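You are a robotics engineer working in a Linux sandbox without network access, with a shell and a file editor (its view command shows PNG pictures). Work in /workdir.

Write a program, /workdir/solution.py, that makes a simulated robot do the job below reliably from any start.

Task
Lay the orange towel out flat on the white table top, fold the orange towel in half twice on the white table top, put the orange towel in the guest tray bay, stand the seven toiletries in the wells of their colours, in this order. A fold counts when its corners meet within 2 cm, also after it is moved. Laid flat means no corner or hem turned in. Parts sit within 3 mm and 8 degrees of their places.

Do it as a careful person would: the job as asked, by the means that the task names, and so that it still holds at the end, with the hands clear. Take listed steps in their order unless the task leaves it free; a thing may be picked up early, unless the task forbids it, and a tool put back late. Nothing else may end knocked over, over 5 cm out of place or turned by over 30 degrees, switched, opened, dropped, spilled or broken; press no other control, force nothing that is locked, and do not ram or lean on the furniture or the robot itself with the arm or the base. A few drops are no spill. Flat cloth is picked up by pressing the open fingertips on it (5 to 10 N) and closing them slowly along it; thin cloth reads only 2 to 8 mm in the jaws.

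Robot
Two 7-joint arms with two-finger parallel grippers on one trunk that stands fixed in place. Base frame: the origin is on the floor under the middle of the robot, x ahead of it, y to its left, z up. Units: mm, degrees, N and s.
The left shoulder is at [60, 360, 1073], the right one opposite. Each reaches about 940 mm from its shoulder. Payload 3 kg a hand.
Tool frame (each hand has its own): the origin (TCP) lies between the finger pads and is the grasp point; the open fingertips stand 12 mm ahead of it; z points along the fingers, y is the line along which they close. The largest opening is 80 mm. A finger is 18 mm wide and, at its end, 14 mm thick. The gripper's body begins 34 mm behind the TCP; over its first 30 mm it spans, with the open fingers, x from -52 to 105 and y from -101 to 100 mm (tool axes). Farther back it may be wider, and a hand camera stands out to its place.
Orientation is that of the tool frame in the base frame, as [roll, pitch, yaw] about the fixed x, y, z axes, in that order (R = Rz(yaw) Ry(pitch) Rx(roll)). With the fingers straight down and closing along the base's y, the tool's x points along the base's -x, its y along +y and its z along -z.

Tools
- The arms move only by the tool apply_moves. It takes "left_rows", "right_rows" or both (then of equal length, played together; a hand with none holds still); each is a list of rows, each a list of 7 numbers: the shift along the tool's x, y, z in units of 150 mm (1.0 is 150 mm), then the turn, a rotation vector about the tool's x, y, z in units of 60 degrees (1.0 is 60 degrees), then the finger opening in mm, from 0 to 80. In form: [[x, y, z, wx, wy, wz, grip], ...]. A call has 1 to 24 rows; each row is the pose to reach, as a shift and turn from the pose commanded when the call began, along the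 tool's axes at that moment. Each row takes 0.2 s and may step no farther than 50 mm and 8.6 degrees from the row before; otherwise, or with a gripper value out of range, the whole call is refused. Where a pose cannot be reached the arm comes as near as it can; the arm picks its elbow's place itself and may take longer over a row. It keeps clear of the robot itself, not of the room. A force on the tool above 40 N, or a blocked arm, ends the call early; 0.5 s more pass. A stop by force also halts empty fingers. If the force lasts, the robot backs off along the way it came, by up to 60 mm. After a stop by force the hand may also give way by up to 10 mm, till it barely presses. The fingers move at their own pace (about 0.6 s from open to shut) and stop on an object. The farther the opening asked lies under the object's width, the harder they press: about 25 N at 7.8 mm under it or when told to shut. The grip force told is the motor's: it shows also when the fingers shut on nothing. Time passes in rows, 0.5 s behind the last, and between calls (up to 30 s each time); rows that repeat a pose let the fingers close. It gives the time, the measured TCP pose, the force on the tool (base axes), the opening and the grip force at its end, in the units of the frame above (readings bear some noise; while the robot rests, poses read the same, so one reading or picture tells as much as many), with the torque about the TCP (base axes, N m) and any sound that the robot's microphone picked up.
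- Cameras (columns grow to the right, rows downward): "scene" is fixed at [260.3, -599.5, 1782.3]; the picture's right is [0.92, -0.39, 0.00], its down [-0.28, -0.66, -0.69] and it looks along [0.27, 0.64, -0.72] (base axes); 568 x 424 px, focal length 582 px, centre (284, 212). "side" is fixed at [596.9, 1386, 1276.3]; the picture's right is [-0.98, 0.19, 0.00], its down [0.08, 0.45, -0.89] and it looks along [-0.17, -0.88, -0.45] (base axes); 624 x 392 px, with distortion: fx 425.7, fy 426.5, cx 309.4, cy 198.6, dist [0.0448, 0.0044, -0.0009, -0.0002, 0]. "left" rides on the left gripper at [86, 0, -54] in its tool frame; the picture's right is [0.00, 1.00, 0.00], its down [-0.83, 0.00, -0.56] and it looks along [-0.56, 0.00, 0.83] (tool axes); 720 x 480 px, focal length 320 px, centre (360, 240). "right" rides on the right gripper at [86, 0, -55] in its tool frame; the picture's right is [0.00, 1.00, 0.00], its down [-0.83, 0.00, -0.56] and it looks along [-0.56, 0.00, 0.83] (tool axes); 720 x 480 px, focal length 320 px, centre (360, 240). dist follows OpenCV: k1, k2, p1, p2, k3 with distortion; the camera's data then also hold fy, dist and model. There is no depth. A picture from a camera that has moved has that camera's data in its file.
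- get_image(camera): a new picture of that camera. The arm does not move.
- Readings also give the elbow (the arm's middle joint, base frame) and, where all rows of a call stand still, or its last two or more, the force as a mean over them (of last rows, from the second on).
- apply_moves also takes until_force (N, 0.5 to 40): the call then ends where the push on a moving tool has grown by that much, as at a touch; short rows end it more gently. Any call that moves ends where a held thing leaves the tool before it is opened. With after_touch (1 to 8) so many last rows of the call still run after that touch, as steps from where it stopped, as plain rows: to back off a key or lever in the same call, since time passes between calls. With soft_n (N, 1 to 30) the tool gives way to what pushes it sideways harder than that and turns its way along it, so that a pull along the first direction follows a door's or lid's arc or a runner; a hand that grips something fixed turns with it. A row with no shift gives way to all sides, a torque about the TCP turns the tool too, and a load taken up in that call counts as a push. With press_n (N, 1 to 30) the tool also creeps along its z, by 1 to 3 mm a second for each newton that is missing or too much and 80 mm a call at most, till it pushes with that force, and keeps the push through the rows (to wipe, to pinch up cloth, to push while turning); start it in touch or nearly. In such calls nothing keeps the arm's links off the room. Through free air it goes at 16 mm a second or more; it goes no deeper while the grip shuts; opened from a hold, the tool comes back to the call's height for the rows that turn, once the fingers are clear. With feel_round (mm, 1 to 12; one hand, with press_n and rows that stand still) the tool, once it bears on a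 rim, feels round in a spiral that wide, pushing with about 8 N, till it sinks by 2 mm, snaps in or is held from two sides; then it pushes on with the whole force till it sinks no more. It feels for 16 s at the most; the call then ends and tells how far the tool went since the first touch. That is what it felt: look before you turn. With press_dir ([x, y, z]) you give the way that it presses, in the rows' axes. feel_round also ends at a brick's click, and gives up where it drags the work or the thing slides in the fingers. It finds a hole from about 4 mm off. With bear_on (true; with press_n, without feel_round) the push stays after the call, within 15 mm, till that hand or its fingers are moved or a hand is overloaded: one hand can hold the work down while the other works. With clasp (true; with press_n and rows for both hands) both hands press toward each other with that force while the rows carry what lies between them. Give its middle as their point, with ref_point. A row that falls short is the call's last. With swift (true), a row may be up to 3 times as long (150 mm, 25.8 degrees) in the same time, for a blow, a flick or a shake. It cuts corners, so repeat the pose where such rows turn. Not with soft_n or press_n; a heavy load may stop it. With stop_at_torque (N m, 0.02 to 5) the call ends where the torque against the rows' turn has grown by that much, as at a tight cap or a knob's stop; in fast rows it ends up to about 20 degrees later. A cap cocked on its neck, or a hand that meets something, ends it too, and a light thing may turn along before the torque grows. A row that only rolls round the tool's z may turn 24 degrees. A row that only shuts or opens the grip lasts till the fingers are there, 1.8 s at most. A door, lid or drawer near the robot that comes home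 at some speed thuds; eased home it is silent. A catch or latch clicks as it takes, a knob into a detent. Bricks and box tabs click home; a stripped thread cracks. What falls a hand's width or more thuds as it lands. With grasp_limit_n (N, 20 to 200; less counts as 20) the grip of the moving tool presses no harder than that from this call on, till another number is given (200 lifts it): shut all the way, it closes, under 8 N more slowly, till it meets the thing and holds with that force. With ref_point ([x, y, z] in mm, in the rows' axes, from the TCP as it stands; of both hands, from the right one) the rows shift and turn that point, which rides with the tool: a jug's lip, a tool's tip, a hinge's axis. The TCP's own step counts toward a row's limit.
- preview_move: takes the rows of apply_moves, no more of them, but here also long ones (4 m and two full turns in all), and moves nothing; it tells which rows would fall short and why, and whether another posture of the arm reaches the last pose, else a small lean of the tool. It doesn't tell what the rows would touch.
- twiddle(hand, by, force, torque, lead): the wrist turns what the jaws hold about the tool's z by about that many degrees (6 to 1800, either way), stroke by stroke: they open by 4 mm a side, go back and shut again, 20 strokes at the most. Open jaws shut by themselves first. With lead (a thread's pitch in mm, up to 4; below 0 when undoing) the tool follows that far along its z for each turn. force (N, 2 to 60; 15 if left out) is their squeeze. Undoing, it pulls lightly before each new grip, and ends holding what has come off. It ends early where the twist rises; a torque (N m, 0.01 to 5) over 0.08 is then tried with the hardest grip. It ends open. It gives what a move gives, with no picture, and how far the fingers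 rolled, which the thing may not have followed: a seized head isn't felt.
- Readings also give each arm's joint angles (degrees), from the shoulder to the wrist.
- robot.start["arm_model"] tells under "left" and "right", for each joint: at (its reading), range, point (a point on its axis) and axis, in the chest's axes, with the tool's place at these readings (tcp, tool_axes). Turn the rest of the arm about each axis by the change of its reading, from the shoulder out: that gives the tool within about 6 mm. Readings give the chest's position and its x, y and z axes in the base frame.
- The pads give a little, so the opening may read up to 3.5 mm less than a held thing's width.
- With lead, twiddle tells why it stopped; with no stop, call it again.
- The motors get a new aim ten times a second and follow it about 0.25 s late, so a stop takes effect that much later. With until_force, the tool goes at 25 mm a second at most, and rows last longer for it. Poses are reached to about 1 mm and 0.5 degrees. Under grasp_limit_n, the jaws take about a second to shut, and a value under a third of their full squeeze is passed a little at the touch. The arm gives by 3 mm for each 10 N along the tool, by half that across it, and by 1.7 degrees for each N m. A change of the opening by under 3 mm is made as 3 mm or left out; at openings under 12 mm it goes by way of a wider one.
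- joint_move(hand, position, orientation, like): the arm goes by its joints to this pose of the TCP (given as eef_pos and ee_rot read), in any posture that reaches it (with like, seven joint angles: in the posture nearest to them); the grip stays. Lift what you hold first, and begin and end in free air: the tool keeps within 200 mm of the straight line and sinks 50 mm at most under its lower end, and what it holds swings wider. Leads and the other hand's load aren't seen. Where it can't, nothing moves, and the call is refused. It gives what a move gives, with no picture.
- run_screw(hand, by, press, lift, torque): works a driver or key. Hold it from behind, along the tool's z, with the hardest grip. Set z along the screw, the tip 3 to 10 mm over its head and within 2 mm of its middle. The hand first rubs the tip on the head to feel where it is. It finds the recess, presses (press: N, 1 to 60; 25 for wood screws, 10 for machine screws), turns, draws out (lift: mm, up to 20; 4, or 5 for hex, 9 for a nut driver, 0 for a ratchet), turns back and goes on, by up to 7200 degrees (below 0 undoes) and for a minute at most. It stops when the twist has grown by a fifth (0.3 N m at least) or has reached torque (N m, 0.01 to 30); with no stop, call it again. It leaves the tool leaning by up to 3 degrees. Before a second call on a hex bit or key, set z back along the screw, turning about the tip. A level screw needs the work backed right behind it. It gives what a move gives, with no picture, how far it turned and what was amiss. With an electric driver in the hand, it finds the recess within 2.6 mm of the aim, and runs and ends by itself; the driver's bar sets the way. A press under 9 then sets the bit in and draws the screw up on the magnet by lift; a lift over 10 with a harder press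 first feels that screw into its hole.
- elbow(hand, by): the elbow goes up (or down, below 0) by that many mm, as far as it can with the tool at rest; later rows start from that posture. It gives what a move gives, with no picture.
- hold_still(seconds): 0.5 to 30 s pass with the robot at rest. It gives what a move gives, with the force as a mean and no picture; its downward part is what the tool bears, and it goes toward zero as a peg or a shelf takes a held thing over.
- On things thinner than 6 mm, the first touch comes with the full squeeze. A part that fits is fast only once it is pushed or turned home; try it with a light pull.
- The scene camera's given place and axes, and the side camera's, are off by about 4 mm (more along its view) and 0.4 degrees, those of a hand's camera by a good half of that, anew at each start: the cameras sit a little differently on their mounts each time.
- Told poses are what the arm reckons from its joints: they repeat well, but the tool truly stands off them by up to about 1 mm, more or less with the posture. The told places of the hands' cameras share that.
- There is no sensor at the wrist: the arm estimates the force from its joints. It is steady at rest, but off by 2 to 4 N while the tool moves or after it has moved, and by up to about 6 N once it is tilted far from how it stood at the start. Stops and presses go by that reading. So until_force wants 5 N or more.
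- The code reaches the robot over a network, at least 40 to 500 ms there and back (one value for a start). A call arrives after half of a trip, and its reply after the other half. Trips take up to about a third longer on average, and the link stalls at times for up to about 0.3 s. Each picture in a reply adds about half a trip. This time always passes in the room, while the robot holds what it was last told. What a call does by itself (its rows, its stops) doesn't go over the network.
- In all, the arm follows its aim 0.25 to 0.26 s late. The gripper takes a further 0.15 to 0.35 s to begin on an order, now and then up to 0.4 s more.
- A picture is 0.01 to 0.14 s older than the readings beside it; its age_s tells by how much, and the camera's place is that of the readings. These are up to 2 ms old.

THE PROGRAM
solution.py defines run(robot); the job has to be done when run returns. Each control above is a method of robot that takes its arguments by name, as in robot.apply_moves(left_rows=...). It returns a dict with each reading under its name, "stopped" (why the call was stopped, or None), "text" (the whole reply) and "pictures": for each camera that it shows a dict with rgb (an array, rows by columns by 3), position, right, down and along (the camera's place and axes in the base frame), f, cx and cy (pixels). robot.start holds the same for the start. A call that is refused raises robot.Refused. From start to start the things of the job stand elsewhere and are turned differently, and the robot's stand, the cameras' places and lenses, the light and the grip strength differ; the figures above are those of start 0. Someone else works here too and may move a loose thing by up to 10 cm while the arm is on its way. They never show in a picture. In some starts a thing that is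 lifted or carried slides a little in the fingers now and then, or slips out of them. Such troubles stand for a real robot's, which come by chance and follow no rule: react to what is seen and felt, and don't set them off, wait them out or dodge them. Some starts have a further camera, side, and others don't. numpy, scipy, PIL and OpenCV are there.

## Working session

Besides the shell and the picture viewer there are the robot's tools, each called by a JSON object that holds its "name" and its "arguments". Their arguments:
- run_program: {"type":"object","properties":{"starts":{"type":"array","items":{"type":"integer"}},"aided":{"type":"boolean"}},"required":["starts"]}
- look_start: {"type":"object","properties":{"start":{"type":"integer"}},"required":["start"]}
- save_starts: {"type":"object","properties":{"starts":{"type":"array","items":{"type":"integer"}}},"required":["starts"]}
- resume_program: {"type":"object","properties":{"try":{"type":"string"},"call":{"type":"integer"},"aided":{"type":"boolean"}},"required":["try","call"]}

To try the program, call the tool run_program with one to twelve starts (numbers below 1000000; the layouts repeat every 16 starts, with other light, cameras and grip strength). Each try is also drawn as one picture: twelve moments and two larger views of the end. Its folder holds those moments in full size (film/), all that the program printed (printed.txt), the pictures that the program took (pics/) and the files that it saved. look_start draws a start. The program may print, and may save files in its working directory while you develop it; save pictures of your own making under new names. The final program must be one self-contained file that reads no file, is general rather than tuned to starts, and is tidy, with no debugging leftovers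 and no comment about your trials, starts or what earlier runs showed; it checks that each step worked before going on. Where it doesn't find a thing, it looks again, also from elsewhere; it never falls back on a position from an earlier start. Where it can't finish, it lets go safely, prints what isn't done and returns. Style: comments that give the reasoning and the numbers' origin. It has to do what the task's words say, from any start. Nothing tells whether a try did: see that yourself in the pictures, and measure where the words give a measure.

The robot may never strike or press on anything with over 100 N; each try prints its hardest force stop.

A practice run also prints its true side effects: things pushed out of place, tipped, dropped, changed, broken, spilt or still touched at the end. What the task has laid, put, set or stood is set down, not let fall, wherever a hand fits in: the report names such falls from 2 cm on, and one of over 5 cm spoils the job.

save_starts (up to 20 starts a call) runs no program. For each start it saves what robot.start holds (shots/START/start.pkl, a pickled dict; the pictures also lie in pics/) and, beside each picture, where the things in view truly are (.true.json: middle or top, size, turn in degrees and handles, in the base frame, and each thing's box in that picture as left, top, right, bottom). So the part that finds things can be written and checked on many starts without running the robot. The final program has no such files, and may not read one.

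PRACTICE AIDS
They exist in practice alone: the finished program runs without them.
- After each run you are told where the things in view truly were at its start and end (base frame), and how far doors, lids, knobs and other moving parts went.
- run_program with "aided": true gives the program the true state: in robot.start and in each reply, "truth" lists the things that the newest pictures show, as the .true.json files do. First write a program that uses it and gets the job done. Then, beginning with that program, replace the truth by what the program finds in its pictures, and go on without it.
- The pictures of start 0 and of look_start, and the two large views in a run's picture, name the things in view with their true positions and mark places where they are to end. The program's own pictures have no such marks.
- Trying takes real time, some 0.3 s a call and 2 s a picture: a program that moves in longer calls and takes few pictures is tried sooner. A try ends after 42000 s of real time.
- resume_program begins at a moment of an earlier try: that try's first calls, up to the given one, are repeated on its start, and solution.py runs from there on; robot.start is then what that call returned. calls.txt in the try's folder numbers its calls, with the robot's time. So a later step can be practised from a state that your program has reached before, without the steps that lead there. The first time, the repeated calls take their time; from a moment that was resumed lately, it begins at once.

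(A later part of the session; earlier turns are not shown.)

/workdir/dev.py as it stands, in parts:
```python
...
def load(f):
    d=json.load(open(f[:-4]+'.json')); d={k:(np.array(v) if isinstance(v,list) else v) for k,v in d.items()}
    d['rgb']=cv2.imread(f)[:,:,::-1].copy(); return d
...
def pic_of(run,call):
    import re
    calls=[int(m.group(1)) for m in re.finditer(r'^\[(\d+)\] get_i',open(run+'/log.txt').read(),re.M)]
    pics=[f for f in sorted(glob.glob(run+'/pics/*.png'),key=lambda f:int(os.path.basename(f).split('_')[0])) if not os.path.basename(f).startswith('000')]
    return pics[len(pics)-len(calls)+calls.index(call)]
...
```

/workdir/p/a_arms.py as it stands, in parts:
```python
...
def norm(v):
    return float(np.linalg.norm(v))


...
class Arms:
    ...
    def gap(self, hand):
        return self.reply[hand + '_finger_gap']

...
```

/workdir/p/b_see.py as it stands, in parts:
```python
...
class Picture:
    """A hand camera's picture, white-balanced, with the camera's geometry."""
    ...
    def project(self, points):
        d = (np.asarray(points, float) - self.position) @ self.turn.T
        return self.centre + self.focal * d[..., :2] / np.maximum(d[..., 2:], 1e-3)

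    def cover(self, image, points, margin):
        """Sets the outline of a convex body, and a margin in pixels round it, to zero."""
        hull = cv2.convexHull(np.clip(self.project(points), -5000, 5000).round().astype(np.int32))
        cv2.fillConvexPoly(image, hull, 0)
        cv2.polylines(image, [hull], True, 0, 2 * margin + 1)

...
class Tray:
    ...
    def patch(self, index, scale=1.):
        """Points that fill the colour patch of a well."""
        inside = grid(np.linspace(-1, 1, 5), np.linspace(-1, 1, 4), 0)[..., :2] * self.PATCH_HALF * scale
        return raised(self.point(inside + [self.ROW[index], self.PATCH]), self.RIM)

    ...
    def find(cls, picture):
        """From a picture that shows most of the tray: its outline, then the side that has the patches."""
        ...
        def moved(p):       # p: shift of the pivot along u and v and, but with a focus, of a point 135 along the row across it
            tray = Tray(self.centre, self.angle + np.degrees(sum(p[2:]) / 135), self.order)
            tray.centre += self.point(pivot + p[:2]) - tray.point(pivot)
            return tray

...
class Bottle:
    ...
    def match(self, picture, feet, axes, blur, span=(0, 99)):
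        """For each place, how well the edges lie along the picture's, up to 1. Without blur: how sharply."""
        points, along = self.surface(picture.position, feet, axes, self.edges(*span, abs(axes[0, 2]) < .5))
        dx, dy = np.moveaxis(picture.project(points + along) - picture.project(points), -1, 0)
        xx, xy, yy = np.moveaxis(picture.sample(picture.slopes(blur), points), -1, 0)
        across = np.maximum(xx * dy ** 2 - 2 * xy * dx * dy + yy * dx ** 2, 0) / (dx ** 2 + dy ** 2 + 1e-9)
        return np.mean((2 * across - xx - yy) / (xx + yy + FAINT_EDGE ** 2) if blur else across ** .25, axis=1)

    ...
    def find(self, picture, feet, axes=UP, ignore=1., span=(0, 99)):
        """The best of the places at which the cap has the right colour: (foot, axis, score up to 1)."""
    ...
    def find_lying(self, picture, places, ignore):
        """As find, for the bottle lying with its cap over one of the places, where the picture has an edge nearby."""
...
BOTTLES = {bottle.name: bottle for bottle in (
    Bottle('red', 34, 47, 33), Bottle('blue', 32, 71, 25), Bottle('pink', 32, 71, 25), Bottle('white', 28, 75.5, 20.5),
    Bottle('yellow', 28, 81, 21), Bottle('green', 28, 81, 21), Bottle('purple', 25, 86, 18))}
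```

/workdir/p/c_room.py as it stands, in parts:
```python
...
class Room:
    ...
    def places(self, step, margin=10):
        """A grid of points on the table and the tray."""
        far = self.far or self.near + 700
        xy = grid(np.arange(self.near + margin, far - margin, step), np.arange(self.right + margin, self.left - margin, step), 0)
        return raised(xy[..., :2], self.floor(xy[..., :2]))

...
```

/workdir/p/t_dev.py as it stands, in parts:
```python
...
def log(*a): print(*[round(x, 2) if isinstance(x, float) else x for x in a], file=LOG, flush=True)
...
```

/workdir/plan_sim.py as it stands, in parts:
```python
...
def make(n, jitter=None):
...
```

{"name": "run_program", "arguments": {"starts": [1,2,4,7,9,11], "aided": true}}

```text
start 1: the program ran to its end; ended at 1563 s after 709 calls; force stops 0; side effects: none; picture: runs/055_start1/film.png
truly, at the start (base frame, mm): orange towel middle [577.0, 56.0, 762.0], its own corners [[526.0, 19.0, 743.0], [616.0, -50.0, 744.0], [628.0, 205.0, 744.0], [507.0, 12.0, 760.0]], 25% lying open; white table top top [665.0, -60.0, 740.0], turned -90.0 degrees; guest tray bay top [540.0, -318.0, 746.0], turned -90.0 degrees; green shampoo miniature middle [824.0, -285.0, 782.0], turned -127.0 degrees; yellow conditioner miniature middle [835.0, -74.0, 782.0], turned 84.0 degrees; blue shower gel miniature middle [728.0, -164.0, 777.0], turned 76.0 degrees; pink body lotion miniature middle [848.0, -455.0, 777.0], turned 170.0 degrees; purple bath foam miniature middle [841.0, -349.0, 785.0], turned -29.0 degrees; white hand wash miniature middle [888.0, -296.0, 779.0], turned -32.0 degrees; red face cream pot middle [749.0, -223.0, 765.0], turned 104.0 degrees; hand towel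 middle [932.0, -105.0, 965.0], its own corners [[937.0, -246.0, 828.0], [944.0, 35.0, 835.0], [924.0, 27.0, 853.0], [924.0, -244.0, 859.0]], 8% lying open
truly, at the end (base frame, mm): orange towel middle [577.0, 56.0, 762.0], its own corners [[526.0, 19.0, 743.0], [616.0, -50.0, 744.0], [628.0, 205.0, 744.0], [507.0, 12.0, 760.0]], 25% lying open; white table top top [665.0, -60.0, 740.0], turned -90.0 degrees; guest tray bay top [540.0, -318.0, 746.0], turned -90.0 degrees; green shampoo miniature middle [675.0, -467.0, 788.0], turned -98.0 degrees; yellow conditioner miniature middle [630.0, -467.0, 788.0], turned 83.0 degrees; blue shower gel miniature middle [827.0, -556.0, 756.0], turned 31.0 degrees; pink body lotion miniature middle [418.0, -544.0, 756.0], turned -165.0 degrees; purple bath foam miniature middle [841.0, -349.0, 785.0], turned -29.0 degrees; white hand wash miniature middle [450.0, -467.0, 785.0], turned -82.0 degrees; red face cream pot middle [406.0, -467.0, 771.0], turned 102.0 degrees; bamboo guest tray middle [540.0, -350.0, 753.0], turned -90.0 degrees; folded pyjama top middle [587.0, 693.0, 771.0], turned -89.0 degrees; folded pyjama top middle [590.0, 698.0, 750.0], turned -91.0 degrees
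CRASH Trouble('these toiletries are not in their wells: blue, pink, purple')

start 2: the program ran to its end; ended at 1327 s after 642 calls; force stops 0; side effects: none; picture: runs/055_start2/film.png
truly, at the start (base frame, mm): orange towel middle [484.0, 142.0, 763.0], its own corners [[437.0, 98.0, 743.0], [525.0, 34.0, 745.0], [534.0, 290.0, 744.0], [413.0, 103.0, 769.0]], 25% lying open; white table top top [565.0, 40.0, 740.0], turned -90.0 degrees; guest tray bay top [440.0, -218.0, 746.0], turned -90.0 degrees; green shampoo miniature middle [712.0, 6.0, 782.0], turned -133.0 degrees; yellow conditioner miniature middle [801.0, -186.0, 782.0], turned 49.0 degrees; blue shower gel miniature middle [690.0, -220.0, 777.0], turned 156.0 degrees; pink body lotion miniature middle [605.0, -490.0, 777.0], turned 99.0 degrees; purple bath foam miniature middle [830.0, -397.0, 785.0], turned -3.0 degrees; white hand wash miniature middle [547.0, -37.0, 779.0], turned -98.0 degrees; red face cream pot middle [719.0, -88.0, 765.0], turned -110.0 degrees; bamboo guest tray middle [440.0, -250.0, 753.0], turned -90.0 degrees; hand towel middle [832.0, -6.0, 965.0], its own corners [[837.0, -146.0, 828.0], [844.0, 135.0, 835.0], [824.0, 127.0, 853.0], [824.0, -144.0, 859.0]], 8% lying open
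truly, at the end (base frame, mm): orange towel middle [484.0, 142.0, 763.0], its own corners [[437.0, 98.0, 743.0], [525.0, 34.0, 745.0], [534.0, 290.0, 744.0], [413.0, 103.0, 769.0]], 25% lying open; white table top top [565.0, 40.0, 740.0], turned -90.0 degrees; guest tray bay top [440.0, -218.0, 746.0], turned -90.0 degrees; green shampoo miniature middle [575.0, -367.0, 788.0], turned -134.0 degrees; yellow conditioner miniature middle [516.0, -367.0, 798.0], turned 49.0 degrees; blue shower gel miniature middle [483.0, -368.0, 784.0], turned 155.0 degrees; pink body lotion miniature middle [441.0, -367.0, 783.0], turned -152.0 degrees; purple bath foam miniature middle [396.0, -369.0, 790.0], turned 137.0 degrees; white hand wash miniature middle [351.0, -367.0, 785.0], turned 60.0 degrees; red face cream pot middle [306.0, -368.0, 771.0], turned 106.0 degrees; bamboo guest tray middle [440.0, -250.0, 753.0], turned -90.0 degrees
CRASH Trouble('these toiletries are not in their wells: blue, yellow')

start 4: the program ran to its end; ended at 1502 s after 632 calls; force stops 0; side effects: none; picture: runs/055_start4/film.png
truly, at the start (base frame, mm): orange towel middle [546.0, 115.0, 761.0], its own corners [[492.0, 69.0, 743.0], [594.0, 17.0, 743.0], [601.0, 267.0, 744.0], [427.0, 85.0, 743.0]], 27% lying open; white table top top [615.0, -10.0, 740.0], turned -90.0 degrees; guest tray bay top [490.0, -268.0, 746.0], turned -90.0 degrees; green shampoo miniature middle [695.0, -14.0, 782.0], turned -179.0 degrees; yellow conditioner miniature middle [671.0, -111.0, 782.0], turned 55.0 degrees; blue shower gel miniature middle [787.0, -310.0, 777.0], turned 160.0 degrees; pink body lotion miniature middle [589.0, -523.0, 777.0], turned 6.0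 degrees; purple bath foam miniature middle [720.0, 46.0, 785.0], turned 2.0 degrees; white hand wash miniature middle [787.0, 59.0, 779.0], turned -153.0 degrees; red face cream pot middle [775.0, -203.0, 765.0], turned -80.0 degrees; bamboo guest tray middle [490.0, -300.0, 753.0], turned -90.0 degrees; hand towel middle [882.0, -56.0, 965.0], its own corners [[887.0, -196.0, 828.0], [894.0, 85.0, 835.0], [874.0, 77.0, 853.0], [874.0, -194.0, 859.0]], 8% lying open
truly, at the end (base frame, mm): orange towel middle [546.0, 115.0, 761.0], its own corners [[492.0, 69.0, 743.0], [594.0, 17.0, 743.0], [601.0, 267.0, 744.0], [427.0, 85.0, 743.0]], 27% lying open; white table top top [615.0, -10.0, 740.0], turned -90.0 degrees; guest tray bay top [490.0, -268.0, 746.0], turned -90.0 degrees; green shampoo miniature middle [625.0, -418.0, 788.0], turned 9.0 degrees; yellow conditioner miniature middle [580.0, -418.0, 788.0], turned 31.0 degrees; blue shower gel miniature middle [535.0, -418.0, 783.0], turned 159.0 degrees; pink body lotion miniature middle [774.0, -406.0, 756.0], turned -138.0 degrees; purple bath foam miniature middle [720.0, 46.0, 785.0], turned 2.0 degrees; white hand wash miniature middle [400.0, -417.0, 785.0], turned -121.0 degrees; red face cream pot middle [354.0, -417.0, 771.0], turned 39.0 degrees; bamboo guest tray middle [490.0, -300.0, 753.0], turned -90.0 degrees; folded pyjama top middle [537.0, 743.0, 771.0], turned -89.0 degrees; hand towel middle [882.0, -56.0, 965.0], its own corners [[888.0, -196.0, 828.0], [894.0, 85.0, 835.0], [873.0, 77.0, 852.0], [874.0, -194.0, 859.0]], 8% lying open
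CRASH Trouble('these toiletries are not in their wells: pink, purple')

start 7: the program ran to its end; ended at 1812 s after 913 calls; force stops 0; side effects: none; picture: runs/055_start7/film.png
truly, at the start (base frame, mm): orange towel middle [614.0, 132.0, 762.0], its own corners [[567.0, 91.0, 743.0], [654.0, 28.0, 746.0], [674.0, 274.0, 744.0], [499.0, 113.0, 747.0]], 25% lying open; white table top top [665.0, 40.0, 740.0], turned -90.0 degrees; guest tray bay top [540.0, -218.0, 746.0], turned -90.0 degrees; green shampoo miniature middle [776.0, -479.0, 782.0], turned 21.0 degrees; yellow conditioner miniature middle [830.0, -80.0, 782.0], turned -157.0 degrees; blue shower gel miniature middle [708.0, -464.0, 777.0], turned -96.0 degrees; pink body lotion miniature middle [887.0, -230.0, 777.0], turned -93.0 degrees; purple bath foam miniature middle [627.0, -34.0, 785.0], turned -129.0 degrees; white hand wash miniature middle [833.0, -169.0, 779.0], turned 66.0 degrees; red face cream pot middle [844.0, -293.0, 765.0], turned 17.0 degrees
truly, at the end (base frame, mm): orange towel middle [614.0, 132.0, 762.0], its own corners [[567.0, 91.0, 743.0], [654.0, 28.0, 746.0], [674.0, 274.0, 744.0], [499.0, 113.0, 747.0]], 25% lying open; white table top top [665.0, 40.0, 740.0], turned -90.0 degrees; guest tray bay top [540.0, -218.0, 746.0], turned -90.0 degrees; green shampoo miniature middle [492.0, -483.0, 754.0], turned 30.0 degrees; yellow conditioner miniature middle [630.0, -368.0, 788.0], turned -156.0 degrees; blue shower gel miniature middle [585.0, -367.0, 783.0], turned -49.0 degrees; pink body lotion miniature middle [541.0, -368.0, 783.0], turned -83.0 degrees; purple bath foam miniature middle [627.0, -34.0, 785.0], turned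 -129.0 degrees; white hand wash miniature middle [833.0, -169.0, 779.0], turned 66.0 degrees; red face cream pot middle [794.0, -450.0, 757.0], turned 40.0 degrees; bamboo guest tray middle [540.0, -250.0, 753.0], turned -90.0 degrees
CRASH Trouble('these toiletries are not in their wells: green, purple, red, white')

start 9: the program ran to its end; ended at 2230 s after 848 calls; force stops 0; side effects: none; picture: runs/055_start9/film.png
truly, at the start (base frame, mm): orange towel middle [511.0, 182.0, 760.0], its own corners [[444.0, 150.0, 743.0], [528.0, 68.0, 743.0], [594.0, 318.0, 744.0], [397.0, 205.0, 769.0]], 28% lying open; white table top top [615.0, -10.0, 740.0], turned -90.0 degrees; guest tray bay top [490.0, -268.0, 746.0], turned -90.0 degrees; green shampoo miniature middle [718.0, -147.0, 782.0], turned 12.0 degrees; yellow conditioner miniature middle [623.0, -101.0, 782.0], turned 28.0 degrees; blue shower gel miniature middle [706.0, -87.0, 777.0], turned 73.0 degrees; pink body lotion miniature middle [783.0, -281.0, 777.0], turned -7.0 degrees; purple bath foam miniature middle [753.0, -488.0, 785.0], turned 145.0 degrees; white hand wash miniature middle [695.0, -252.0, 779.0], turned -70.0 degrees; red face cream pot middle [791.0, -223.0, 765.0], turned 129.0 degrees; hand towel middle [882.0, -56.0, 965.0], its own corners [[887.0, -196.0, 828.0], [894.0, 85.0, 835.0], [874.0, 77.0, 853.0], [874.0, -194.0, 859.0]], 8% lying open
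truly, at the end (base frame, mm): orange towel middle [511.0, 182.0, 760.0], its own corners [[444.0, 150.0, 743.0], [528.0, 68.0, 743.0], [594.0, 318.0, 744.0], [397.0, 205.0, 769.0]], 28% lying open; white table top top [615.0, -10.0, 740.0], turned -90.0 degrees; guest tray bay top [490.0, -266.0, 746.0], turned -90.0 degrees; green shampoo miniature middle [626.0, -414.0, 788.0], turned -122.0 degrees; yellow conditioner miniature middle [581.0, -416.0, 788.0], turned 27.0 degrees; blue shower gel miniature middle [544.0, -498.0, 756.0], turned 27.0 degrees; pink body lotion miniature middle [491.0, -416.0, 783.0], turned -77.0 degrees; purple bath foam miniature middle [753.0, -488.0, 785.0], turned 145.0 degrees; white hand wash miniature middle [695.0, -456.0, 94.0], turned -34.0 degrees; red face cream pot middle [355.0, -416.0, 771.0], turned -99.0 degrees; bamboo guest tray middle [490.0, -298.0, 753.0], turned -90.0 degrees
CRASH Trouble('these toiletries are not in their wells: blue, purple, white')

start 11: the program ran to its end; ended at 2236 s after 924 calls; force stops 0; side effects: gt conditioner on the floor; picture: runs/055_start11/film.png
truly, at the start (base frame, mm): orange towel middle [479.0, 157.0, 759.0], its own corners [[443.0, 102.0, 743.0], [538.0, 50.0, 747.0], [512.0, 310.0, 744.0], [312.0, 180.0, 744.0]], 33% lying open; white table top top [615.0, -60.0, 740.0], turned -90.0 degrees; guest tray bay top [490.0, -318.0, 746.0], turned -90.0 degrees; green shampoo miniature middle [600.0, -561.0, 782.0], turned 118.0 degrees; yellow conditioner miniature middle [744.0, -355.0, 782.0], turned 34.0 degrees; blue shower gel miniature middle [877.0, -425.0, 777.0], turned 71.0 degrees; pink body lotion miniature middle [846.0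, -256.0, 777.0], turned -168.0 degrees; purple bath foam miniature middle [680.0, -150.0, 785.0], turned -50.0 degrees; white hand wash miniature middle [732.0, 17.0, 779.0], turned -22.0 degrees; red face cream pot middle [699.0, -80.0, 765.0], turned 75.0 degrees; bamboo guest tray middle [490.0, -350.0, 753.0], turned -90.0 degrees
truly, at the end (base frame, mm): orange towel middle [479.0, 157.0, 759.0], its own corners [[443.0, 102.0, 743.0], [538.0, 50.0, 747.0], [512.0, 310.0, 744.0], [312.0, 180.0, 744.0]], 33% lying open; white table top top [615.0, -60.0, 740.0], turned -90.0 degrees; guest tray bay top [490.0, -318.0, 746.0], turned -90.0 degrees; green shampoo miniature middle [625.0, -467.0, 788.0], turned 117.0 degrees; yellow conditioner miniature middle [482.0, -1155.0, 14.0], turned -63.0 degrees; blue shower gel miniature middle [534.0, -467.0, 783.0], turned 70.0 degrees; pink body lotion miniature middle [491.0, -467.0, 783.0], turned 172.0 degrees; purple bath foam miniature middle [733.0, -117.0, 785.0], turned -44.0 degrees; white hand wash miniature middle [733.0, -567.0, 779.0], turned 42.0 degrees; red face cream pot middle [404.0, -560.0, 757.0], turned 15.0 degrees; bamboo guest tray middle [490.0, -350.0, 753.0], turned -90.0 degrees
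CRASH Trouble('these toiletries are not in their wells: purple, red, white, yellow')
```

```bash
cd /workdir; for s in 1 2 4 7 9 11; do echo == $s; grep -h "TROUBLE" runs/055_start$s/log.txt | cut -c1-80 | sort | uniq -c; done; n=$(grep -n "lying grasp" runs/055_start4/log.txt | head -1 | cut -d: -f1); sed -n "$((n-4)),$((n+62))p" runs/055_start4/log.txt | cut -c1-200
```

```text
== 1
== 2
     10 TROUBLE the blue bottle is not where it was
      7 TROUBLE the yellow bottle is not where it was
== 4
      5 TROUBLE a bottle slipped in the fingers
      1 TROUBLE the fingers missed the yellow bottle
== 7
      2 TROUBLE a bottle slipped in the fingers
      4 TROUBLE the red bottle is not where it was
== 9
     12 TROUBLE the blue bottle is not where it was
      2 TROUBLE the white bottle is not where it was
== 11
      1 TROUBLE a bottle slipped in the fingers
     21 TROUBLE the red bottle is not where it was
choice None ['pink', 'green', 'yellow']
[164] apply 3s t=430.0  R [ 739.2 -415.2  916.2] [-180.  -14.  180.] F [ 0.7 -1.  -1.4] gap 79.9 [-13  42  12  77  -9  76   1] 
[165] get_i 1s t=None {'camera': 'right'} 
   lying [ 779.9 -453.   756. ] [-0.6  0.8  0. ] 0.77
   lying grasp 16.83 0 right [ 753.5 -415.3  756.5  -55.     0.    -0.    48. ]
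[166] apply 3s t=435.1  R [ 754.  -414.6  860.2] [180.  -0. 125.] F [ 0.4 -0.4 -0.4] gap 79.9 [-7 40  3 92 -2 48 51] 
[167] get_i 1s t=None {'camera': 'right'} 
   lying [ 779.8 -452.5  756. ] [-0.6  0.8  0. ] 0.8
[168] apply 2s t=438.1  R [ 753.8 -414.7  860. ] [180.  -0. 125.] F [ 0.6 -0.1 -0.8] gap 47.9 [-7 40  3 92 -2 48 51] 
[169] apply 3s t=443.2 {'until_force': 6} R [ 753.3 -413.8  757. ] [180.  -0. 125.] F [ 0.3  0.1 -1.1] gap 47.9 [-7 51  3 89 -3 40 52] 
[170] apply 2s t=445.2  R [ 753.3 -413.9  757. ] [180.  -0. 125.] F [ 0.3  0.1 -1.3] gap 30.7 [-7 51  3 89 -3 40 52] 
[171] apply 2s t=447.0  R [ 752.8 -414.5  865.9] [180.  -0. 125.] F [ 0.3  0.1 -2.5] gap 30.7 [-8 40  3 92 -2 49 52] 
     TRUTH pink body lotion miniature [760.0, -426.0, 865.0] 90
[172] previ 0s t=None  
PREVIEW every row is in reach
[173] apply 3s t=450.4  R [ 768.1 -424.7  771.9] [-180.   -0.  131.] F [ 0.9 -1.3 -1.1] gap 30.7 [-8 52  3 84 -3 44 46] 
     TRUTH pink body lotion miniature [776.0, -435.0, 771.0] 90
[174] apply 3s t=452.8 {'until_force': 5} R [ 767.1 -425.1  756.8] [-180.   -0.  131.] F [ 0.1 -0.6 -0.4] gap 30.7 [-8 54  3 84 -3 43 46] row 7 (right hand): the force on the tool changed by as much a
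     TRUTH pink body lotion miniature [775.0, -436.0, 756.0] 90
[175] apply 1s t=454.3  R [ 767.1 -424.9  757.9] [-180.   -0.  131.] F [-0.5 -0.6 -0.6] gap 47.9 [-8 54  3 84 -3 43 46] 
     TRUTH pink body lotion miniature [772.0, -439.0, 756.0] 90
[176] apply 1s t=456.4  R [ 766.4 -425.   846.9] [-180.   -0.  131.] F [-0.1 -0.3 -1.1] gap 47.9 [-7 44  3 87 -2 49 45] 
[177] apply 3s t=460.2  R [ 588.2 -434.7 1016.7] [180.   1. 180.] F [ 0.4  0.8 -1.6] gap 79.9 [-16   1   8 127   0  52  -8] 
[178] get_i 1s t=None {'camera': 'right'} 
[179] apply 2s t=464.4  R [ 587.2 -215.6 1015.9] [ 180.    1. -180.] F [ 0.3  0.3 -0.6] gap 79.9 [ -3   3  19 124  -2  53  16] 
[180] get_i 1s t=None {'camera': 'right'} 
[181] apply 2s t=468.2  R [ 588.3    3.9 1016.8] [ 180.    1. -180.] F [-0.3 -1.6 -0.7] gap 79.9 [ 10  21  27 102 -11  60  42] 
[182] get_i 1s t=None {'camera': 'right'} 
choice None ['green', 'yellow', 'pink']
[183] apply 3s t=473.2  R [ 567.3 -510.6  898.7] [-180.  -34.  180.] F [ 0.4 -2.2 -1.1] gap 79.9 [-22  29   9 102 -12  83  -7] 
[184] get_i 1s t=None {'camera': 'right'} 
   lying [ 520.6 -469.3  754. ] [ 0.2 -1.   0. ] 0.79
   lying grasp 5.89 20 right [ 530.2 -524.5  756.5   99.8   -3.4   19.7   44. ]
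[185] apply 3s t=479.3  R [ 530.9 -523.5  859.9] [-180.   20.  -80.] F [-0.7 -0.1 -0.4] gap 79.9 [ -50   19   26  130   12   45 -133] 
[186] get_i 1s t=None {'camera': 'right'} 
   lying [ 520.9 -471.   754. ] [ 0.2 -1.   0. ] 0.82
[187] apply 1s t=481.9  R [ 531.2 -525.1  860.1] [-180.   20.  -80.] F [-0.1 -0.3 -0.4] gap 43.9 [ -50   19   26  130   12   45 -133] 
[188] apply 4s t=486.9 {'until_force': 6} R [ 531.1 -525.2  756.2] [-180.   20.  -80.] F [ 0.1 -1.3  0.2] gap 43.9 [ -46   34   22  127    8   33 -133] 
[189] apply 2s t=489.0  R [ 531.1 -525.3  756.3] [-180.   20.  -80.] F [ 0.2 -1.3 -0.2] gap 26.7 [ -46   34   22  127    7   33 -133] 
[190] apply 2s t=490.9  R [ 530.7 -525.   866.1] [-180.   20.  -80.] F [-1.3 -1.3 -1. ] gap 26.7 [ -50   18   26  130   12   46 -133] 
     TRUTH green shampoo miniature [528.0, -512.0, 864.0] 90
[191] previ 1s t=None  
PREVIEW every row is in reach
[192] apply 7s t=497.1  R [ 442.1 -515.3  881. ] [-178.   18.  118.] F [ 0.1  0.1 -1.7] gap 26.7 [-38  -2  14 158 -47  17  82] 
     TRUTH green shampoo miniature [449.0, -529.0, 879.0] 88
[193] apply 5s t=501.1  R [ 437.7 -514.8  811.8] [180. -66. 110.] F [ 0.1 -3.4 -0.6] gap 26.7 [-45  38   8 114  26  88  18] 
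     TRUTH green shampoo miniature [437.0, -515.0, 797.0] 4
[194] apply 3s t=503.5 {'until_force': 5} R [ 438.2 -514.9  797.6] [180. -66. 110.] F [-0.9 -3.2 -1.8] gap 26.7 [-44  40   8 114  26  87  18] row 7 (right hand): the force on the tool changed by as mu
     TRUTH green shampoo miniature [437.0, -515.0, 783.0] 4
[195] apply 2s t=505.2  R [ 438.1 -515.   798.7] [180. -66. 110.] F [-0.8 -4.  -2. ] gap 43.6 [-44  40   8 114  26  88  18] 
     TRUTH green shampoo miniature [438.0, -517.0, 782.0] 0
[196] apply 2s t=507.2  R [ 437.6 -514.7  888. ] [180. -66. 110.] F [ 0.3 -3.4 -1.7] gap 43.6 [-45  28   8 117  27  95  20] 
[197] apply 3s t=511.3  R [ 588.2 -435.  1017.1] [-180.    1.  180.] F [-0.2 -1.1 -1.3] gap 79.9 [-29   1  21 126   0  52  -8] 
[198] get_i 1s t=None {'camera': 'right'} 
[199] apply 2s t=515.1  R [ 587.7 -215.6 1017.5] [ 180.    1. -180.] F [-0.4 -1.9 -0.8] gap 79.9 [-16   3  31 124  -2  53  17] 
[200] get_i 1s t=None {'camera': 'right'} 
[201] apply 2s t=519.0  R [ 589.7    3.8 1017.6] [180.   1. 180.] F [ 1.7 -0.8 -0.6] gap 79.9 [  1  23  38 101 -17  61  45] 
[202] get_i 1s t=None {'camera': 'right'} 
[203] apply 2s t=523.4  R [ 484.3 -375.5 1054.3] [-180.  -26. -180.] F [ 0.8 -1.1 -1.1] gap 79.9 [-25  -4  23 123   0  87  -3] 
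[204] get_i 1s t=None {'camera': 'right'} 
choice ('green', 'right', 0) ['yellow', 'pink']
[205] apply 2s t=527.6  R [ 438.6 -516.4  860.9] [-180.   -0.  170.] F [ 0.1  0.  -0.3] gap 79.9 [-34   2  11 154  -1  24 -12] 
[206] get_i 1s t=None {'camera': 'right'} 
[207] apply 2s t=530.7  R [ 438.6 -516.4  860.9] [-180.   -0.  170.] F [ 0.1  0.  -0.4] gap 47.9 [-34   2  11 154  -1  24 -12] 
[208] apply 2s t=533.9 {'until_force': 6} R [ 438.4 -516.   800.7] [-180.   -0.  170.] F [ 1.2 -0.5  0.2] gap 47.9 [-36  14  11 153 -11  14  -5] 
[209] apply 1s t=535.4  R [ 438.2 -516.1  800.8] [-180.   -0.  170.] F [ 1.2 -0.4  0. ] gap 27.7 [-36  13  11 153 -11  14  -5] 
[210] apply 5s t=539.9  R [ 623.6 -415.2  848.2] [-180.    0.  180.] F [-0.5 -0.2 -1.4] gap 27.7 [-23  24  17 124 -12  34   3] 
```

```bash
cd /workdir; cat > ly.sh <<'E'
#!/bin/bash
# compact story of a bottle run
awk '/^\[/{split($1,a,/[][]/); n=a[2]} /KNOCK|TROUBLE|lying grasp|^choice \(/{if(t)print "      -> "t; t=""; print n": "$0} /TRUTH [a-z]/{t=$0} END{print t}' $1/log.txt | sed -E 's/ +/ /g; s/miniature|TRUTH|body lotion|shower gel|hand wash|bath foam|face cream pot|shampoo|conditioner//g; s/\.0,/,/g' | awk '/^ ?->/{printf " %s",$0; next}{printf "\n%s",$0}' | cut -c1-170; echo
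E
chmod +x ly.sh; for s in 2 7 9; do echo == $s; ./ly.sh runs/055_start$s | uniq -f1 | head -42; done
```

```text
== 2

20: KNOCK white 0 [ 390.8 -461.7] -86.75  ->  white   [391, -470, 754.0] 90
38: KNOCK pink 2 [ 669.5 -391.5] -79.15  ->  pink   [672, -402, 756.0] 90
55: KNOCK red 0 [ 475.4 -439. ] -43.49  ->  red  [479, -446, 757.0] 90
68: KNOCKED
68: choice ('blue', 'right', 0) ['white', 'pink', 'red']  ->  blue   [486, -368, 783.0] 1
81: choice ('green', 'right', 0) ['white', 'pink', 'red']  ->  green   [575, -367, 788.0] 0
98: choice ('yellow', 'right', 22) ['white', 'pink', 'red']  ->  blue   [483, -368, 784.0] 5
119: lying grasp 5.06 20 right [ 391. -482. 756.5 91.9 -0.7 20. 44. ]  ->  white   [356, -469, 779.0] 0
141: lying grasp 5.37 20 right [ 674. -411.4 756.5 101.1 -3.8 19.6 48. ]  ->  pink   [656, -469, 777.0] 0
167: choice ('pink', 'right', 0) ['red']  ->  pink   [441, -367, 783.0] 0
183: lying grasp 32.97 18 right [ 486.7 -454.9 757. 110.1 -6.2 16.9 61.9]  ->  red  [641, -453, 757.0] 91
204: lying grasp 6.45 20 right [ 647.3 -460.6 757. 133.6 -13.8 14.5 50. ]  ->  red  [712, -329, 765.0] 0
230: choice ('red', 'right', -25) []  ->  red  [306, -368, 771.0] 0
250: choice ('white', 'right', -15) []  ->  white   [350, -367, 785.0] 0
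263: choice ('purple', 'right', 22) []  ->  purple   [396, -369, 791.0] 1
301: choice ('blue', 'right', 0) []
303: TROUBLE the blue bottle is not where it was
324: choice ('blue', 'right', 0) []
326: TROUBLE the blue bottle is not where it was
347: choice ('blue', 'right', 12) []
349: TROUBLE the blue bottle is not where it was
391: choice ('blue', 'right', 0) ['yellow']
393: TROUBLE the blue bottle is not where it was
414: choice ('blue', 'right', 0) ['yellow']
416: TROUBLE the blue bottle is not where it was
420: TROUBLE the yellow bottle is not where it was
441: choice ('blue', 'right', -15) ['yellow']
443: TROUBLE the blue bottle is not where it was
464: choice ('yellow', 'right', 0) []
466: TROUBLE the yellow bottle is not where it was
487: choice ('blue', 'right', 12) ['yellow']
489: TROUBLE the blue bottle is not where it was
496: TROUBLE the yellow bottle is not where it was
561: choice ('blue', 'right', 0) ['yellow']
563: TROUBLE the blue bottle is not where it was
584: choice ('blue', 'right', -15) ['yellow']
586: TROUBLE the blue bottle is not where it was
588: choice ('yellow', 'right', 0) []
590: TROUBLE the yellow bottle is not where it was
611: choice ('blue', 'right', 0) ['yellow']
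613: TROUBLE the blue bottle is not where it was
== 7

19: KNOCK green 0 [ 491.2 -446.3] 134.45  ->  green   [486, -441, 754.0] 90
52: KNOCK red 2 [ 783.1 -425.1] 95.07  ->  red  [784, -419, 757.0] 90
70: KNOCK blue 2 [ 755. -286.9] 169.58  ->  blue   [744, -290, 756.0] 90
96: KNOCKED
96: choice ('yellow', 'right', 12) ['green', 'red', 'blue']  ->  yellow   [630, -367, 789.0] 1
110: choice ('pink', 'right', 22) ['green', 'red', 'blue']  ->  pink   [540, -367, 783.0] 1
126: lying grasp 22.55 -20 right [ 505. -457.7 756.5 -45.9 -13.9 14.4 44. ]  ->  green   [473, -445, 754.0] 90
157: lying grasp 17.94 0 right [ 783.8 -405.4 757. -88.2 0. -0. 50. ]  ->  red  [798, -449, 757.0] 90
183: lying grasp 15.26 0 right [ 733.9 -286.7 756.5 -7.9 0. -0. 48. ]  ->  blue   [827, -291, 756.0] 90
202: choice ('red', 'right', 0) ['green', 'blue']
204: TROUBLE the red bottle is not where it was
224: choice ('red', 'right', 0) ['green', 'blue']
226: TROUBLE the red bottle is not where it was
249: lying grasp 18.87 -20 right [ 487.7 -465.3 756.5 -56.2 -11.1 16.6 44. ]  ->  green   [473, -446, 754.0] 90
269: choice ('red', 'right', 12) ['blue', 'green']
271: TROUBLE the red bottle is not where it was
291: choice ('red', 'right', -15) ['blue', 'green']
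293: TROUBLE the red bottle is not where it was
316: lying grasp 16.31 0 right [ 818.1 -282.5 756.5 -39.3 0. -0. 48. ]  ->  blue   [825, -295, 756.0] 90
348: lying grasp 18.94 -20 right [ 488.5 -465.5 756.5 -58.2 -10.5 17. 44. ]  ->  green   [467, -448, 754.0] 90
380: lying grasp 16.61 0 right [ 788.9 -438.1 757. -48.2 0. -0. 50. ]  ->  red  [796, -449, 757.0] 90
412: lying grasp 16.33 0 right [ 815.6 -287.8 756.5 -39.9 0. -0. 48. ]  ->  blue   [826, -325, 756.0] 90
444: lying grasp 18.4 0 right [ 481.4 -469. 756.5 -59.1 0. -0. 44. ]  ->  green   [475, -447, 754.0] 91
466: lying grasp 16.75 0 right [ 787.2 -437.3 757. -52.4 0. -0. 50. ]  ->  red  [783, -432, 757.0] 90
474: TROUBLE a bottle slipped in the fingers
496: lying grasp 26.81 -20 right [ 816.4 -316.8 756.5 141. 15.5 -12.6 48. ]  ->  blue   [854, -323, 756.0] 90
531: lying grasp 16.99 0 right [ 488.1 -467.4 756.5 -59.7 0. -0. 44. ]  ->  green   [474, -446, 754.0] 90
563: lying grasp 3.39 20 right [ 844.9 -314.5 756.5 -41.7 14.9 -13.3 48. ]  ->  blue   [817, -289, 777.0] 0
594: choice ('blue', 'right', 0) ['red', 'green']  ->  blue   [585, -367, 783.0] 1
611: lying grasp 17.22 0 right [ 487.8 -467.5 756.5 -58.1 0. -0. 44. ]  ->  green   [474, -447, 754.0] 90
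643: lying grasp 16.95 0 right [ 487.6 -467.6 756.5 -58.4 0. -0. 44. ]  ->  green   [474, -447, 754.0] 90
675: lying grasp 16.95 0 right [ 488.4 -467.6 756.5 -58.5 0. -0. 44. ]  ->  green   [472, -448, 754.0] 90
707: lying grasp 17.96 0 right [ 485.8 -468.7 756.5 -57.9 0. -0. 44. ]  ->  green   [469, -450, 754.0] 90
739: lying grasp 16.95 0 right [ 483.4 -470.5 756.5 -58.5 0. -0. 44. ]  ->  green   [476, -445, 754.0] 90
771: lying grasp 16.96 0 right [ 489.8 -466.3 756.5 -58.8 0. -0. 44. ]  ->  green   [476, -446, 754.0] 90
803: lying grasp 16.95 0 right [ 489.7 -466.3 756.5 -58.4 0. -0. 44. ]  ->  green   [503, -485, 754.0] 90
811: TROUBLE a bottle slipped in the fingers
834: lying grasp 16.78 0 right [ 774.8 -419.2 757. -53.3 0. -0. 50. ]  ->  red  [796, -449, 757.0] 90
866: lying grasp 16.92 0 right [ 496.6 -471.6 756.5 -57.5 0. -0. 44. ]  ->  green   [492, -483, 754.0] 90
902: lying grasp 16.7 0 right [ 787.3 -436.7 757. -50.9 0. -0. 50. ]
  red  [794, -450, 757.0] 90
== 9

20: KNOCK green 0 [ 565.6 -495.7] 3.39  ->  green   [572, -495, 754.0] 90
36: KNOCK white 0 [ 409.4 -475. ] 72.02  ->  white   [695, -456, 94.0] 90
68: KNOCK blue 0 [ 410.9 -483.4] 65.06  ->  blue   [450, -505, 756.0] 90
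91: KNOCKED
91: choice ('yellow', 'right', 0) ['green', 'white', 'blue']  ->  yellow   [580, -418, 788.0] 0
106: choice ('pink', 'right', 0) ['green', 'white', 'blue']  ->  pink   [491, -417, 783.0] 0
119: choice ('red', 'right', 12) ['green', 'white', 'blue']  ->  red  [354, -417, 771.0] 0
138: lying grasp 64.73 -40 right [ 585.2 -494.3 756.5 -47. -27.3 29.2 80. ]  ->  green   [815, -394, 754.0] 91
170: TROUBLE the white bottle is not where it was
193: lying grasp 23.04 0 right [ 437.8 -522.2 756.5 57.4 0. 0. 48. ]  ->  blue   [545, -494, 756.0] 90
225: lying grasp 3.75 20 right [ 803.1 -382.1 756.5 -52.4 12.2 -15.8 44. ]  ->  green   [764, -367, 782.0] 0
256: choice ('green', 'right', 0) ['white', 'blue']  ->  green   [626, -414, 788.0] 0
272: lying grasp 18.65 0 right [ 551.6 -514. 756.5 109.4 -0. 0. 48. ]  ->  blue   [544, -496, 756.0] 90
302: choice ('blue', 'right', 0) ['white']
304: TROUBLE the blue bottle is not where it was
326: choice ('blue', 'right', 12) ['white']
328: TROUBLE the blue bottle is not where it was
349: choice ('blue', 'right', 0) ['white']
351: TROUBLE the blue bottle is not where it was
374: lying grasp 18.87 0 right [ 552.3 -514.7 756.5 116.1 -0. 0. 48. ]  ->  blue   [545, -498, 756.0] 90
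409: lying grasp 18.91 0 right [ 554. -517.1 756.5 117.3 -0. 0. 48. ]  ->  blue   [544, -496, 756.0] 90
441: lying grasp 18.88 0 right [ 552.3 -515.1 756.5 116.3 -0. 0. 48. ]  ->  blue   [545, -498, 756.0] 90
473: lying grasp 18.89 0 right [ 553.9 -517. 756.5 116.8 -0. 0. 48. ]  ->  blue   [545, -498, 756.0] 90
505: lying grasp 18.89 0 right [ 553. -516.5 756.5 116.8 -0. 0. 48. ]  ->  blue   [545, -497, 756.0] 90
540: lying grasp 18.87 0 right [ 552.5 -515.9 756.5 116.2 -0. 0. 48. ]  ->  blue   [544, -496, 756.0] 90
572: lying grasp 18.89 0 right [ 553. -515.3 756.5 116.7 -0. 0. 48. ]  ->  blue   [544, -495, 756.0] 90
602: choice ('blue', 'right', 12) ['white']
604: TROUBLE the blue bottle is not where it was
625: choice ('blue', 'right', 0) ['white']
627: TROUBLE the blue bottle is not where it was
651: choice ('blue', 'right', -15) ['white']
653: TROUBLE the blue bottle is not where it was
674: choice ('blue', 'right', 22) ['white']
676: TROUBLE the blue bottle is not where it was
697: choice ('blue', 'right', 12) ['white']
699: TROUBLE the blue bottle is not where it was
720: choice ('blue', 'right', -15) ['white']
722: TROUBLE the blue bottle is not where it was
743: choice ('blue', 'right', 22) ['white']
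745: TROUBLE the blue bottle is not where it was
766: choice ('blue', 'right', -15) ['white']
```

```bash
cd /workdir; n=$(grep -n "^choice ('yellow', 'right', 22" runs/055_start2/log.txt | head -1 | cut -d: -f1); sed -n "$n,$((n+34))p" runs/055_start2/log.txt | cut -c1-220; for s in 11 1; do echo == $s; ./ly.sh runs/055_start$s | uniq -f1 | head -22; done
```

```text
choice ('yellow', 'right', 22) ['white', 'pink', 'red']
[99] apply 3s t=247.3  R [ 780.1 -185.2  859.5] [-180.   22. -150.] F [0.8 0.6 0.3] gap 79.7 [ -3  43  18  97 -12  21 -12] 
[100] get_i 1s t=None {'camera': 'right'} 
[101] apply 2s t=250.8  R [ 783.7 -186.7  859.8] [-180.   22. -150.] F [-0.1  2.   1.4] gap 47.8 [ -3  44  18  97 -12  21 -12] 
[102] apply 3s t=254.0 {'until_force': 6} R [ 804.1 -186.5  800. ] [-180.   22. -150.] F [ 2.1 -0.9  1.5] gap 47.8 [ -1  53  16  88 -12  20 -13] 
[103] apply 2s t=255.8  R [ 804.2 -186.5  800.1] [-180.   22. -150.] F [ 2.1 -0.8  1.4] gap 28.1 [ -1  53  16  88 -12  20 -13] 
[104] apply 6s t=261.2  R [ 529.4 -368.   884.1] [-180.   22. -140.] F [ 2.9  2.1 -1.8] gap 28.1 [-81  18  73 153  -4   7 -46] 
     TRUTH yellow conditioner miniature [528.0, -369.0, 866.0] 0
[105] get_i 1s t=None {'camera': 'right'} 
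   foot [-1.6 -1.9  0. ] 0.87 well [ 529.  -369.3] [-0.6 -1.2] 0.77
[106] apply 3s t=264.3 {'until_force': 5} R [ 528.8 -368.5  848. ] [-180.   22. -140.] F [ 0.6  0.6 -1.8] gap 28.1 [-64  21  55 152  -7   1 -46] row 9 (right hand): the force on the tool changed by as much as was asked
     TRUTH yellow conditioner miniature [527.0, -370.0, 830.0] 0
   short 41.9
[107] apply 1s t=265.4  R [ 529.1 -369.8  862.4] [ 180.   22. -140.] F [ 1.1 -0.8 -2.6] gap 28.1 [-72  20  63 153  -6   4 -47] 
     TRUTH yellow conditioner miniature [527.0, -371.0, 844.0] 0
[108] apply 1s t=266.3 {'until_force': 5} R [ 529.  -369.7  862.3] [ 180.   22. -140.] F [ 1.3 -1.1 -3.2] gap 28.1 [-72  20  63 153  -6   4 -47] 
[109] apply 1s t=267.2  R [ 529.  -369.7  862.3] [ 180.   22. -140.] F [ 1.3 -1.2 -3.2] gap 28.1 [-72  20  63 153  -6   4 -47] 
[110] get_i 1s t=None {'camera': 'right'} 
   foot [-9.3 -3.7  0. ] 0.3 well [ 529.5 -369.7] [ 0.4 -0.5] 0.35
[111] apply 1s t=268.8  R [ 538.9 -365.4  861.8] [ 180.   22. -140.] F [-0.9  1.3 -0.5] gap 28.1 [-68  21  60 151  -6   4 -46] 
     TRUTH yellow conditioner miniature [537.0, -367.0, 844.0] 0
[112] apply 3s t=271.9 {'until_force': 5} R [ 538.8 -365.6  828.3] [ 180.   22. -140.] F [1.3 1.7 0. ] gap 28.1 [-56  25  47 150  -8  -1 -46] 
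     TRUTH yellow conditioner miniature [537.0, -367.0, 810.0] 0
   short 0.3
[113] apply 2s t=273.4  R [ 538.8 -365.4  829. ] [ 180.   22. -140.] F [ 0.6  2.6 -1.2] gap 38.1 [-56  25  47 150  -8  -1 -46] 
     TRUTH yellow conditioner miniature [516.0, -367.0, 798.0] 25
     TRUTH blue shower gel miniature [483.0, -368.0, 784.0] 5
[114] apply 1s t=275.4  R [ 539.  -365.1  917.4] [-180.   22. -140.] F [ 0.8  1.5 -1.9] gap 38.1 [-94  18  88 152  -4  13 -46] 
choice None ['white', 'pink', 'red']
[115] apply 1s t=277.1  R [ 539.  -365.   917.4] [-180.   22. -140.] F [ 1.   1.4 -1.6] gap 38.1 [-94  18  88 152  -4  13 -46] 
[116] apply 1s t=278.5  R [ 539.1 -365.3  969.8] [-180.   22. -140.] F [ 2.6  1.1 -1.5] gap 38.1 [-116   21  110  150   -9   22  -40] 
[117] joint 3s t=282.7 {'hand': 'right', 'position': [489.9705922582066, -365.0288958158855, 1000.0], 'orientation': [180, 0, 180], 'like': [-0.6700955222245365, -10, 0, 140, 0, 50, -0.6700955222245365]} R [ 490.2 -365.6
[118] apply 2s t=285.0  R [ 430.5 -467.7  897.1] [-180.  -34. -180.] F [ 0.   1.9 -1.5] gap 79.9 [-12   8  -1 134  -8  71  -8] 
[119] get_i 1s t=None {'camera': 'right'} 
   lying [ 389.3 -431.6  754. ] [ 0. -1.  0.] 0.89
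== 11

20: KNOCK red 0 [ 445.8 -531.1] 113.8  ->  red  [440, -526, 757.0] 90
52: KNOCK yellow 0 [ 515.4 -540.6] 114.57  ->  yellow   [482, -1155, 14.0] 90
85: KNOCK white 0 [ 496.5 -532.4] 146.22  ->  white   [448, -605, 754.0] 90
112: KNOCKED
131: choice ('green', 'right', 0) ['red', 'white']  ->  green   [625, -467, 788.0] 0
163: choice ('blue', 'right', 22) ['red', 'white']  ->  blue   [534, -467, 783.0] 0
200: choice ('pink', 'right', 30) ['red', 'white']  ->  pink   [491, -466, 783.0] 0
257: TROUBLE the red bottle is not where it was
280: lying grasp 16.07 0 right [ 438. -598.2 756.5 -32. 0. -0. 44. ]  ->  white   [736, -580, 754.0] 90
312: lying grasp 4.59 20 right [ 732.8 -567.6 756.5 -77.8 4.2 -19.5 44. ]  ->  white   [733, -568, 779.0] 0
344: lying grasp 19.02 -20 right [ 396.2 -559.6 757. -60.7 -9.8 17.4 50. ]  ->  red  [404, -560, 757.0] 90
374: choice ('red', 'right', -15) []
376: TROUBLE the red bottle is not where it was
397: choice ('red', 'right', 12) []
399: TROUBLE the red bottle is not where it was
423: choice ('red', 'right', -25) []
425: TROUBLE the red bottle is not where it was
446: choice ('red', 'right', 22) []
448: TROUBLE the red bottle is not where it was
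472: choice ('red', 'right', -15) []
474: TROUBLE the red bottle is not where it was
== 1

26: KNOCK pink 0 [ 418.4 -530.6] 85.09  ->  pink   [418, -530, 767.0] 71
56: KNOCK blue 2 [ 744.9 -514.5] 158.52  ->  blue   [740, -514, 756.0] 90
92: KNOCKED
92: choice ('red', 'right', 0) ['pink', 'blue']  ->  pink   [420, -543, 756.0] 90
115: choice ('green', 'right', 12) ['pink', 'blue']  ->  green   [674, -468, 788.0] 0
128: choice ('yellow', 'right', 12) ['pink', 'blue']  ->  yellow   [630, -467, 788.0] 0
143: choice ('white', 'right', 12) ['pink', 'blue']  ->  white   [450, -468, 785.0] 1
159: lying grasp 17.92 0 right [ 418.5 -564. 756.5 87.6 0. 0. 48. ]  ->  pink   [417, -542, 756.0] 90
180: lying grasp 20.3 0 right [ 757.6 -520.8 756.5 159. -0. 0. 48. ]  ->  blue   [743, -547, 756.0] 90
203: lying grasp 18.51 0 right [ 421.6 -562.9 756.5 105.2 -0. 0. 48. ]  ->  pink   [418, -542, 756.0] 90
224: lying grasp 18.94 -20 right [ 752. -564.3 756.5 -58.2 -10.5 17. 48. ]  ->  blue   [745, -549, 756.0] 90
245: lying grasp 18.53 0 right [ 422.6 -562.4 756.5 105.8 -0. 0. 48. ]  ->  pink   [418, -543, 756.0] 90
266: lying grasp 18.93 0 right [ 738.9 -540.5 756.5 117.9 -0. 0. 48. ]  ->  blue   [759, -572, 756.0] 90
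287: lying grasp 18.53 0 right [ 422.8 -562.5 756.5 105.8 -0. 0. 48. ]  ->  pink   [418, -543, 756.0] 90
311: lying grasp 17.01 0 right [ 767. -589.2 756.5 -60.4 0. -0. 48. ]  ->  blue   [763, -582, 756.0] 90
333: lying grasp 18.54 0 right [ 423.1 -562.9 756.5 106.2 -0. 0. 48. ]  ->  pink   [419, -544, 756.0] 90
354: lying grasp 17.12 0 right [ 765.4 -589.2 756.5 -63.6 0. -0. 48. ]  ->  blue   [781, -558, 756.0] 90
376: lying grasp 18.52 0 right [ 423.7 -564.5 756.5 105.7 -0. 0. 48. ]  ->  pink   [419, -545, 756.0] 90
397: lying grasp 17.09 0 right [ 769.4 -539.3 756.5 -62.7 0. -0. 48. ]  ->  blue   [796, -556, 756.0] 90
418: lying grasp 18.52 0 right [ 423.2 -564.4 756.5 105.7 -0. 0. 48. ]  ->  pink   [418, -542, 756.0] 90
439: lying grasp 16.97 0 right [ 799. -562.9 756.5 -59.2 0. -0. 48. ]  ->  blue   [811, -560, 756.0] 90
```

```bash
cd /workdir; cat > lys.py <<'E'
# scores of the standing and lying models for bottles that truly lie or stand, on pictures of the knock runs
import sys,re,glob,os,json,pickle,numpy as np,plan_sim as PS,dev
S=PS.S; out=[]
for run in sys.argv[1:]:
    n=int(run.split('start')[1])%16; r=PS.make(n); T={k:(v[0]+[0,0,S.BOTTLES[k].height/2],0) for k,v in r.loose.items()}
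    mount={}; moved=set(); seen=set(); gap={}
    for l in open(run+'/log.txt'):
        m=re.match(r'\s+TRUTH (\w+) .*\[(.*)\] (\d+)',l)
        if m: T[m[1]]=(np.array(eval(m[2])),int(m[3])); moved.add(m[1]); continue
        m=re.match(r'\[\d+\] .* ([LR]) \[.*gap ([\d.]+)',l)
        if m: gap[m[1]]=float(m[2])
        m=re.match(r"\[(\d+)\] get_i.*'(left|right)'",l)
        if not m or gap.get(m[2][0].upper(),80)<78: continue
        ly=[k for k,v in T.items() if v[1]>85 and v[0][2]>740]
        if not ly: continue
        shot=dev.load(dev.pic_of(run,int(m[1])))
        key=(tuple((shot['position']/15).round()),tuple((k,*(T[k][0]/8).round()) for k in ly))
        if key in seen: continue
        seen.add(key)
        if m[2] not in mount: mount[m[2]]=S.Picture(shot).mount()
        pic=S.Picture(shot,80,mount[m[2]]); places=r.places(3).reshape(-1,3); mask=np.ones_like(pic.clear)
        for i in range(7): pic.cover(mask,r.tray.patch(i).reshape(-1,3),0)
        for k in ly:
            uv=pic.project(T[k][0])
            if not(30<uv[0]<690 and 30<uv[1]<450) or pic.clear[int(uv[1]),int(uv[0])]<.5: continue
            b=S.BOTTLES[k]; s=b.find(pic,places,S.UP,mask); y=b.find_lying(pic,places,mask)
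            e=lambda q:S.norm((q[0]+q[1]*b.height/2-T[k][0])[:2])
            d=T[k][0]-pic.position
            out.append((run[-7:],int(m[1]),k,round(S.norm(d)),round(np.degrees(np.arctan2(S.norm(d[:2]),-d[2]))),round(float(s[2]),2),round(e(s)),round(float(y[2]),2),round(e(y))))
        if len(out)>len(sys.argv[1:sys.argv.index(run)+1])*70: break
pickle.dump(out,open('lys.pkl','wb'))
E
time python3 lys.py runs/055_start{7,9,11,2}; python3 - <<'E'
import pickle,numpy as np
O=pickle.load(open('/workdir/lys.pkl','rb')); print(len(O))
for k in set(o[2] for o in O):
    A=np.array([o[3:] for o in O if o[2]==k],float); ok=A[:,5]<8
    print(k,len(A),'lying right',ok.sum(),'score',np.percentile(A[ok,4],[10,50,90]),'wrong lying',np.sort(A[~ok,4])[-5:],'false standing',np.sort(A[:,2])[-6:])
for o in O:
    if o[5]>.54 and (o[5]>o[7] or o[5]>=.64): print(o)
E
```

```text
204
blue 65 lying right 65 score [0.604 0.72  0.79 ] wrong lying [] false standing [0.58 0.6  0.63 0.64 0.64 0.66]
pink 9 lying right 9 score [0.606 0.73  0.83 ] wrong lying [] false standing [0.25 0.25 0.26 0.32 0.34 0.42]
green 41 lying right 41 score [0.62 0.75 0.86] wrong lying [] false standing [0.38 0.38 0.38 0.39 0.47 0.48]
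white 15 lying right 13 score [0.662 0.74  0.818] wrong lying [0.44 0.54] false standing [0.47 0.48 0.49 0.59 0.6  0.66]
red 74 lying right 73 score [0.62 0.75 0.84] wrong lying [0.57] false standing [0.62 0.62 0.66 0.73 0.74 0.76]
('_start7', 172, 'red', 491, 50, 0.73, 9, 0.78, 1)
('_start7', 198, 'red', 491, 50, 0.76, 10, 0.8, 1)
('_start7', 218, 'blue', 434, 49, 0.66, 32, 0.76, 3)
('_start7', 331, 'red', 491, 50, 0.74, 9, 0.79, 2)
('_start9', 221, 'blue', 284, 7, 0.64, 23, 0.75, 2)
('_start9', 254, 'blue', 283, 7, 0.64, 23, 0.75, 2)
('start11', 280, 'white', 237, 1, 0.66, 59, 0.8, 1)
('start11', 364, 'red', 404, 19, 0.66, 19, 0.59, 1)
('start11', 387, 'red', 407, 19, 0.61, 20, 0.59, 1)
real	1m28.470s
user	1m23.971s
sys	0m4.540s
```

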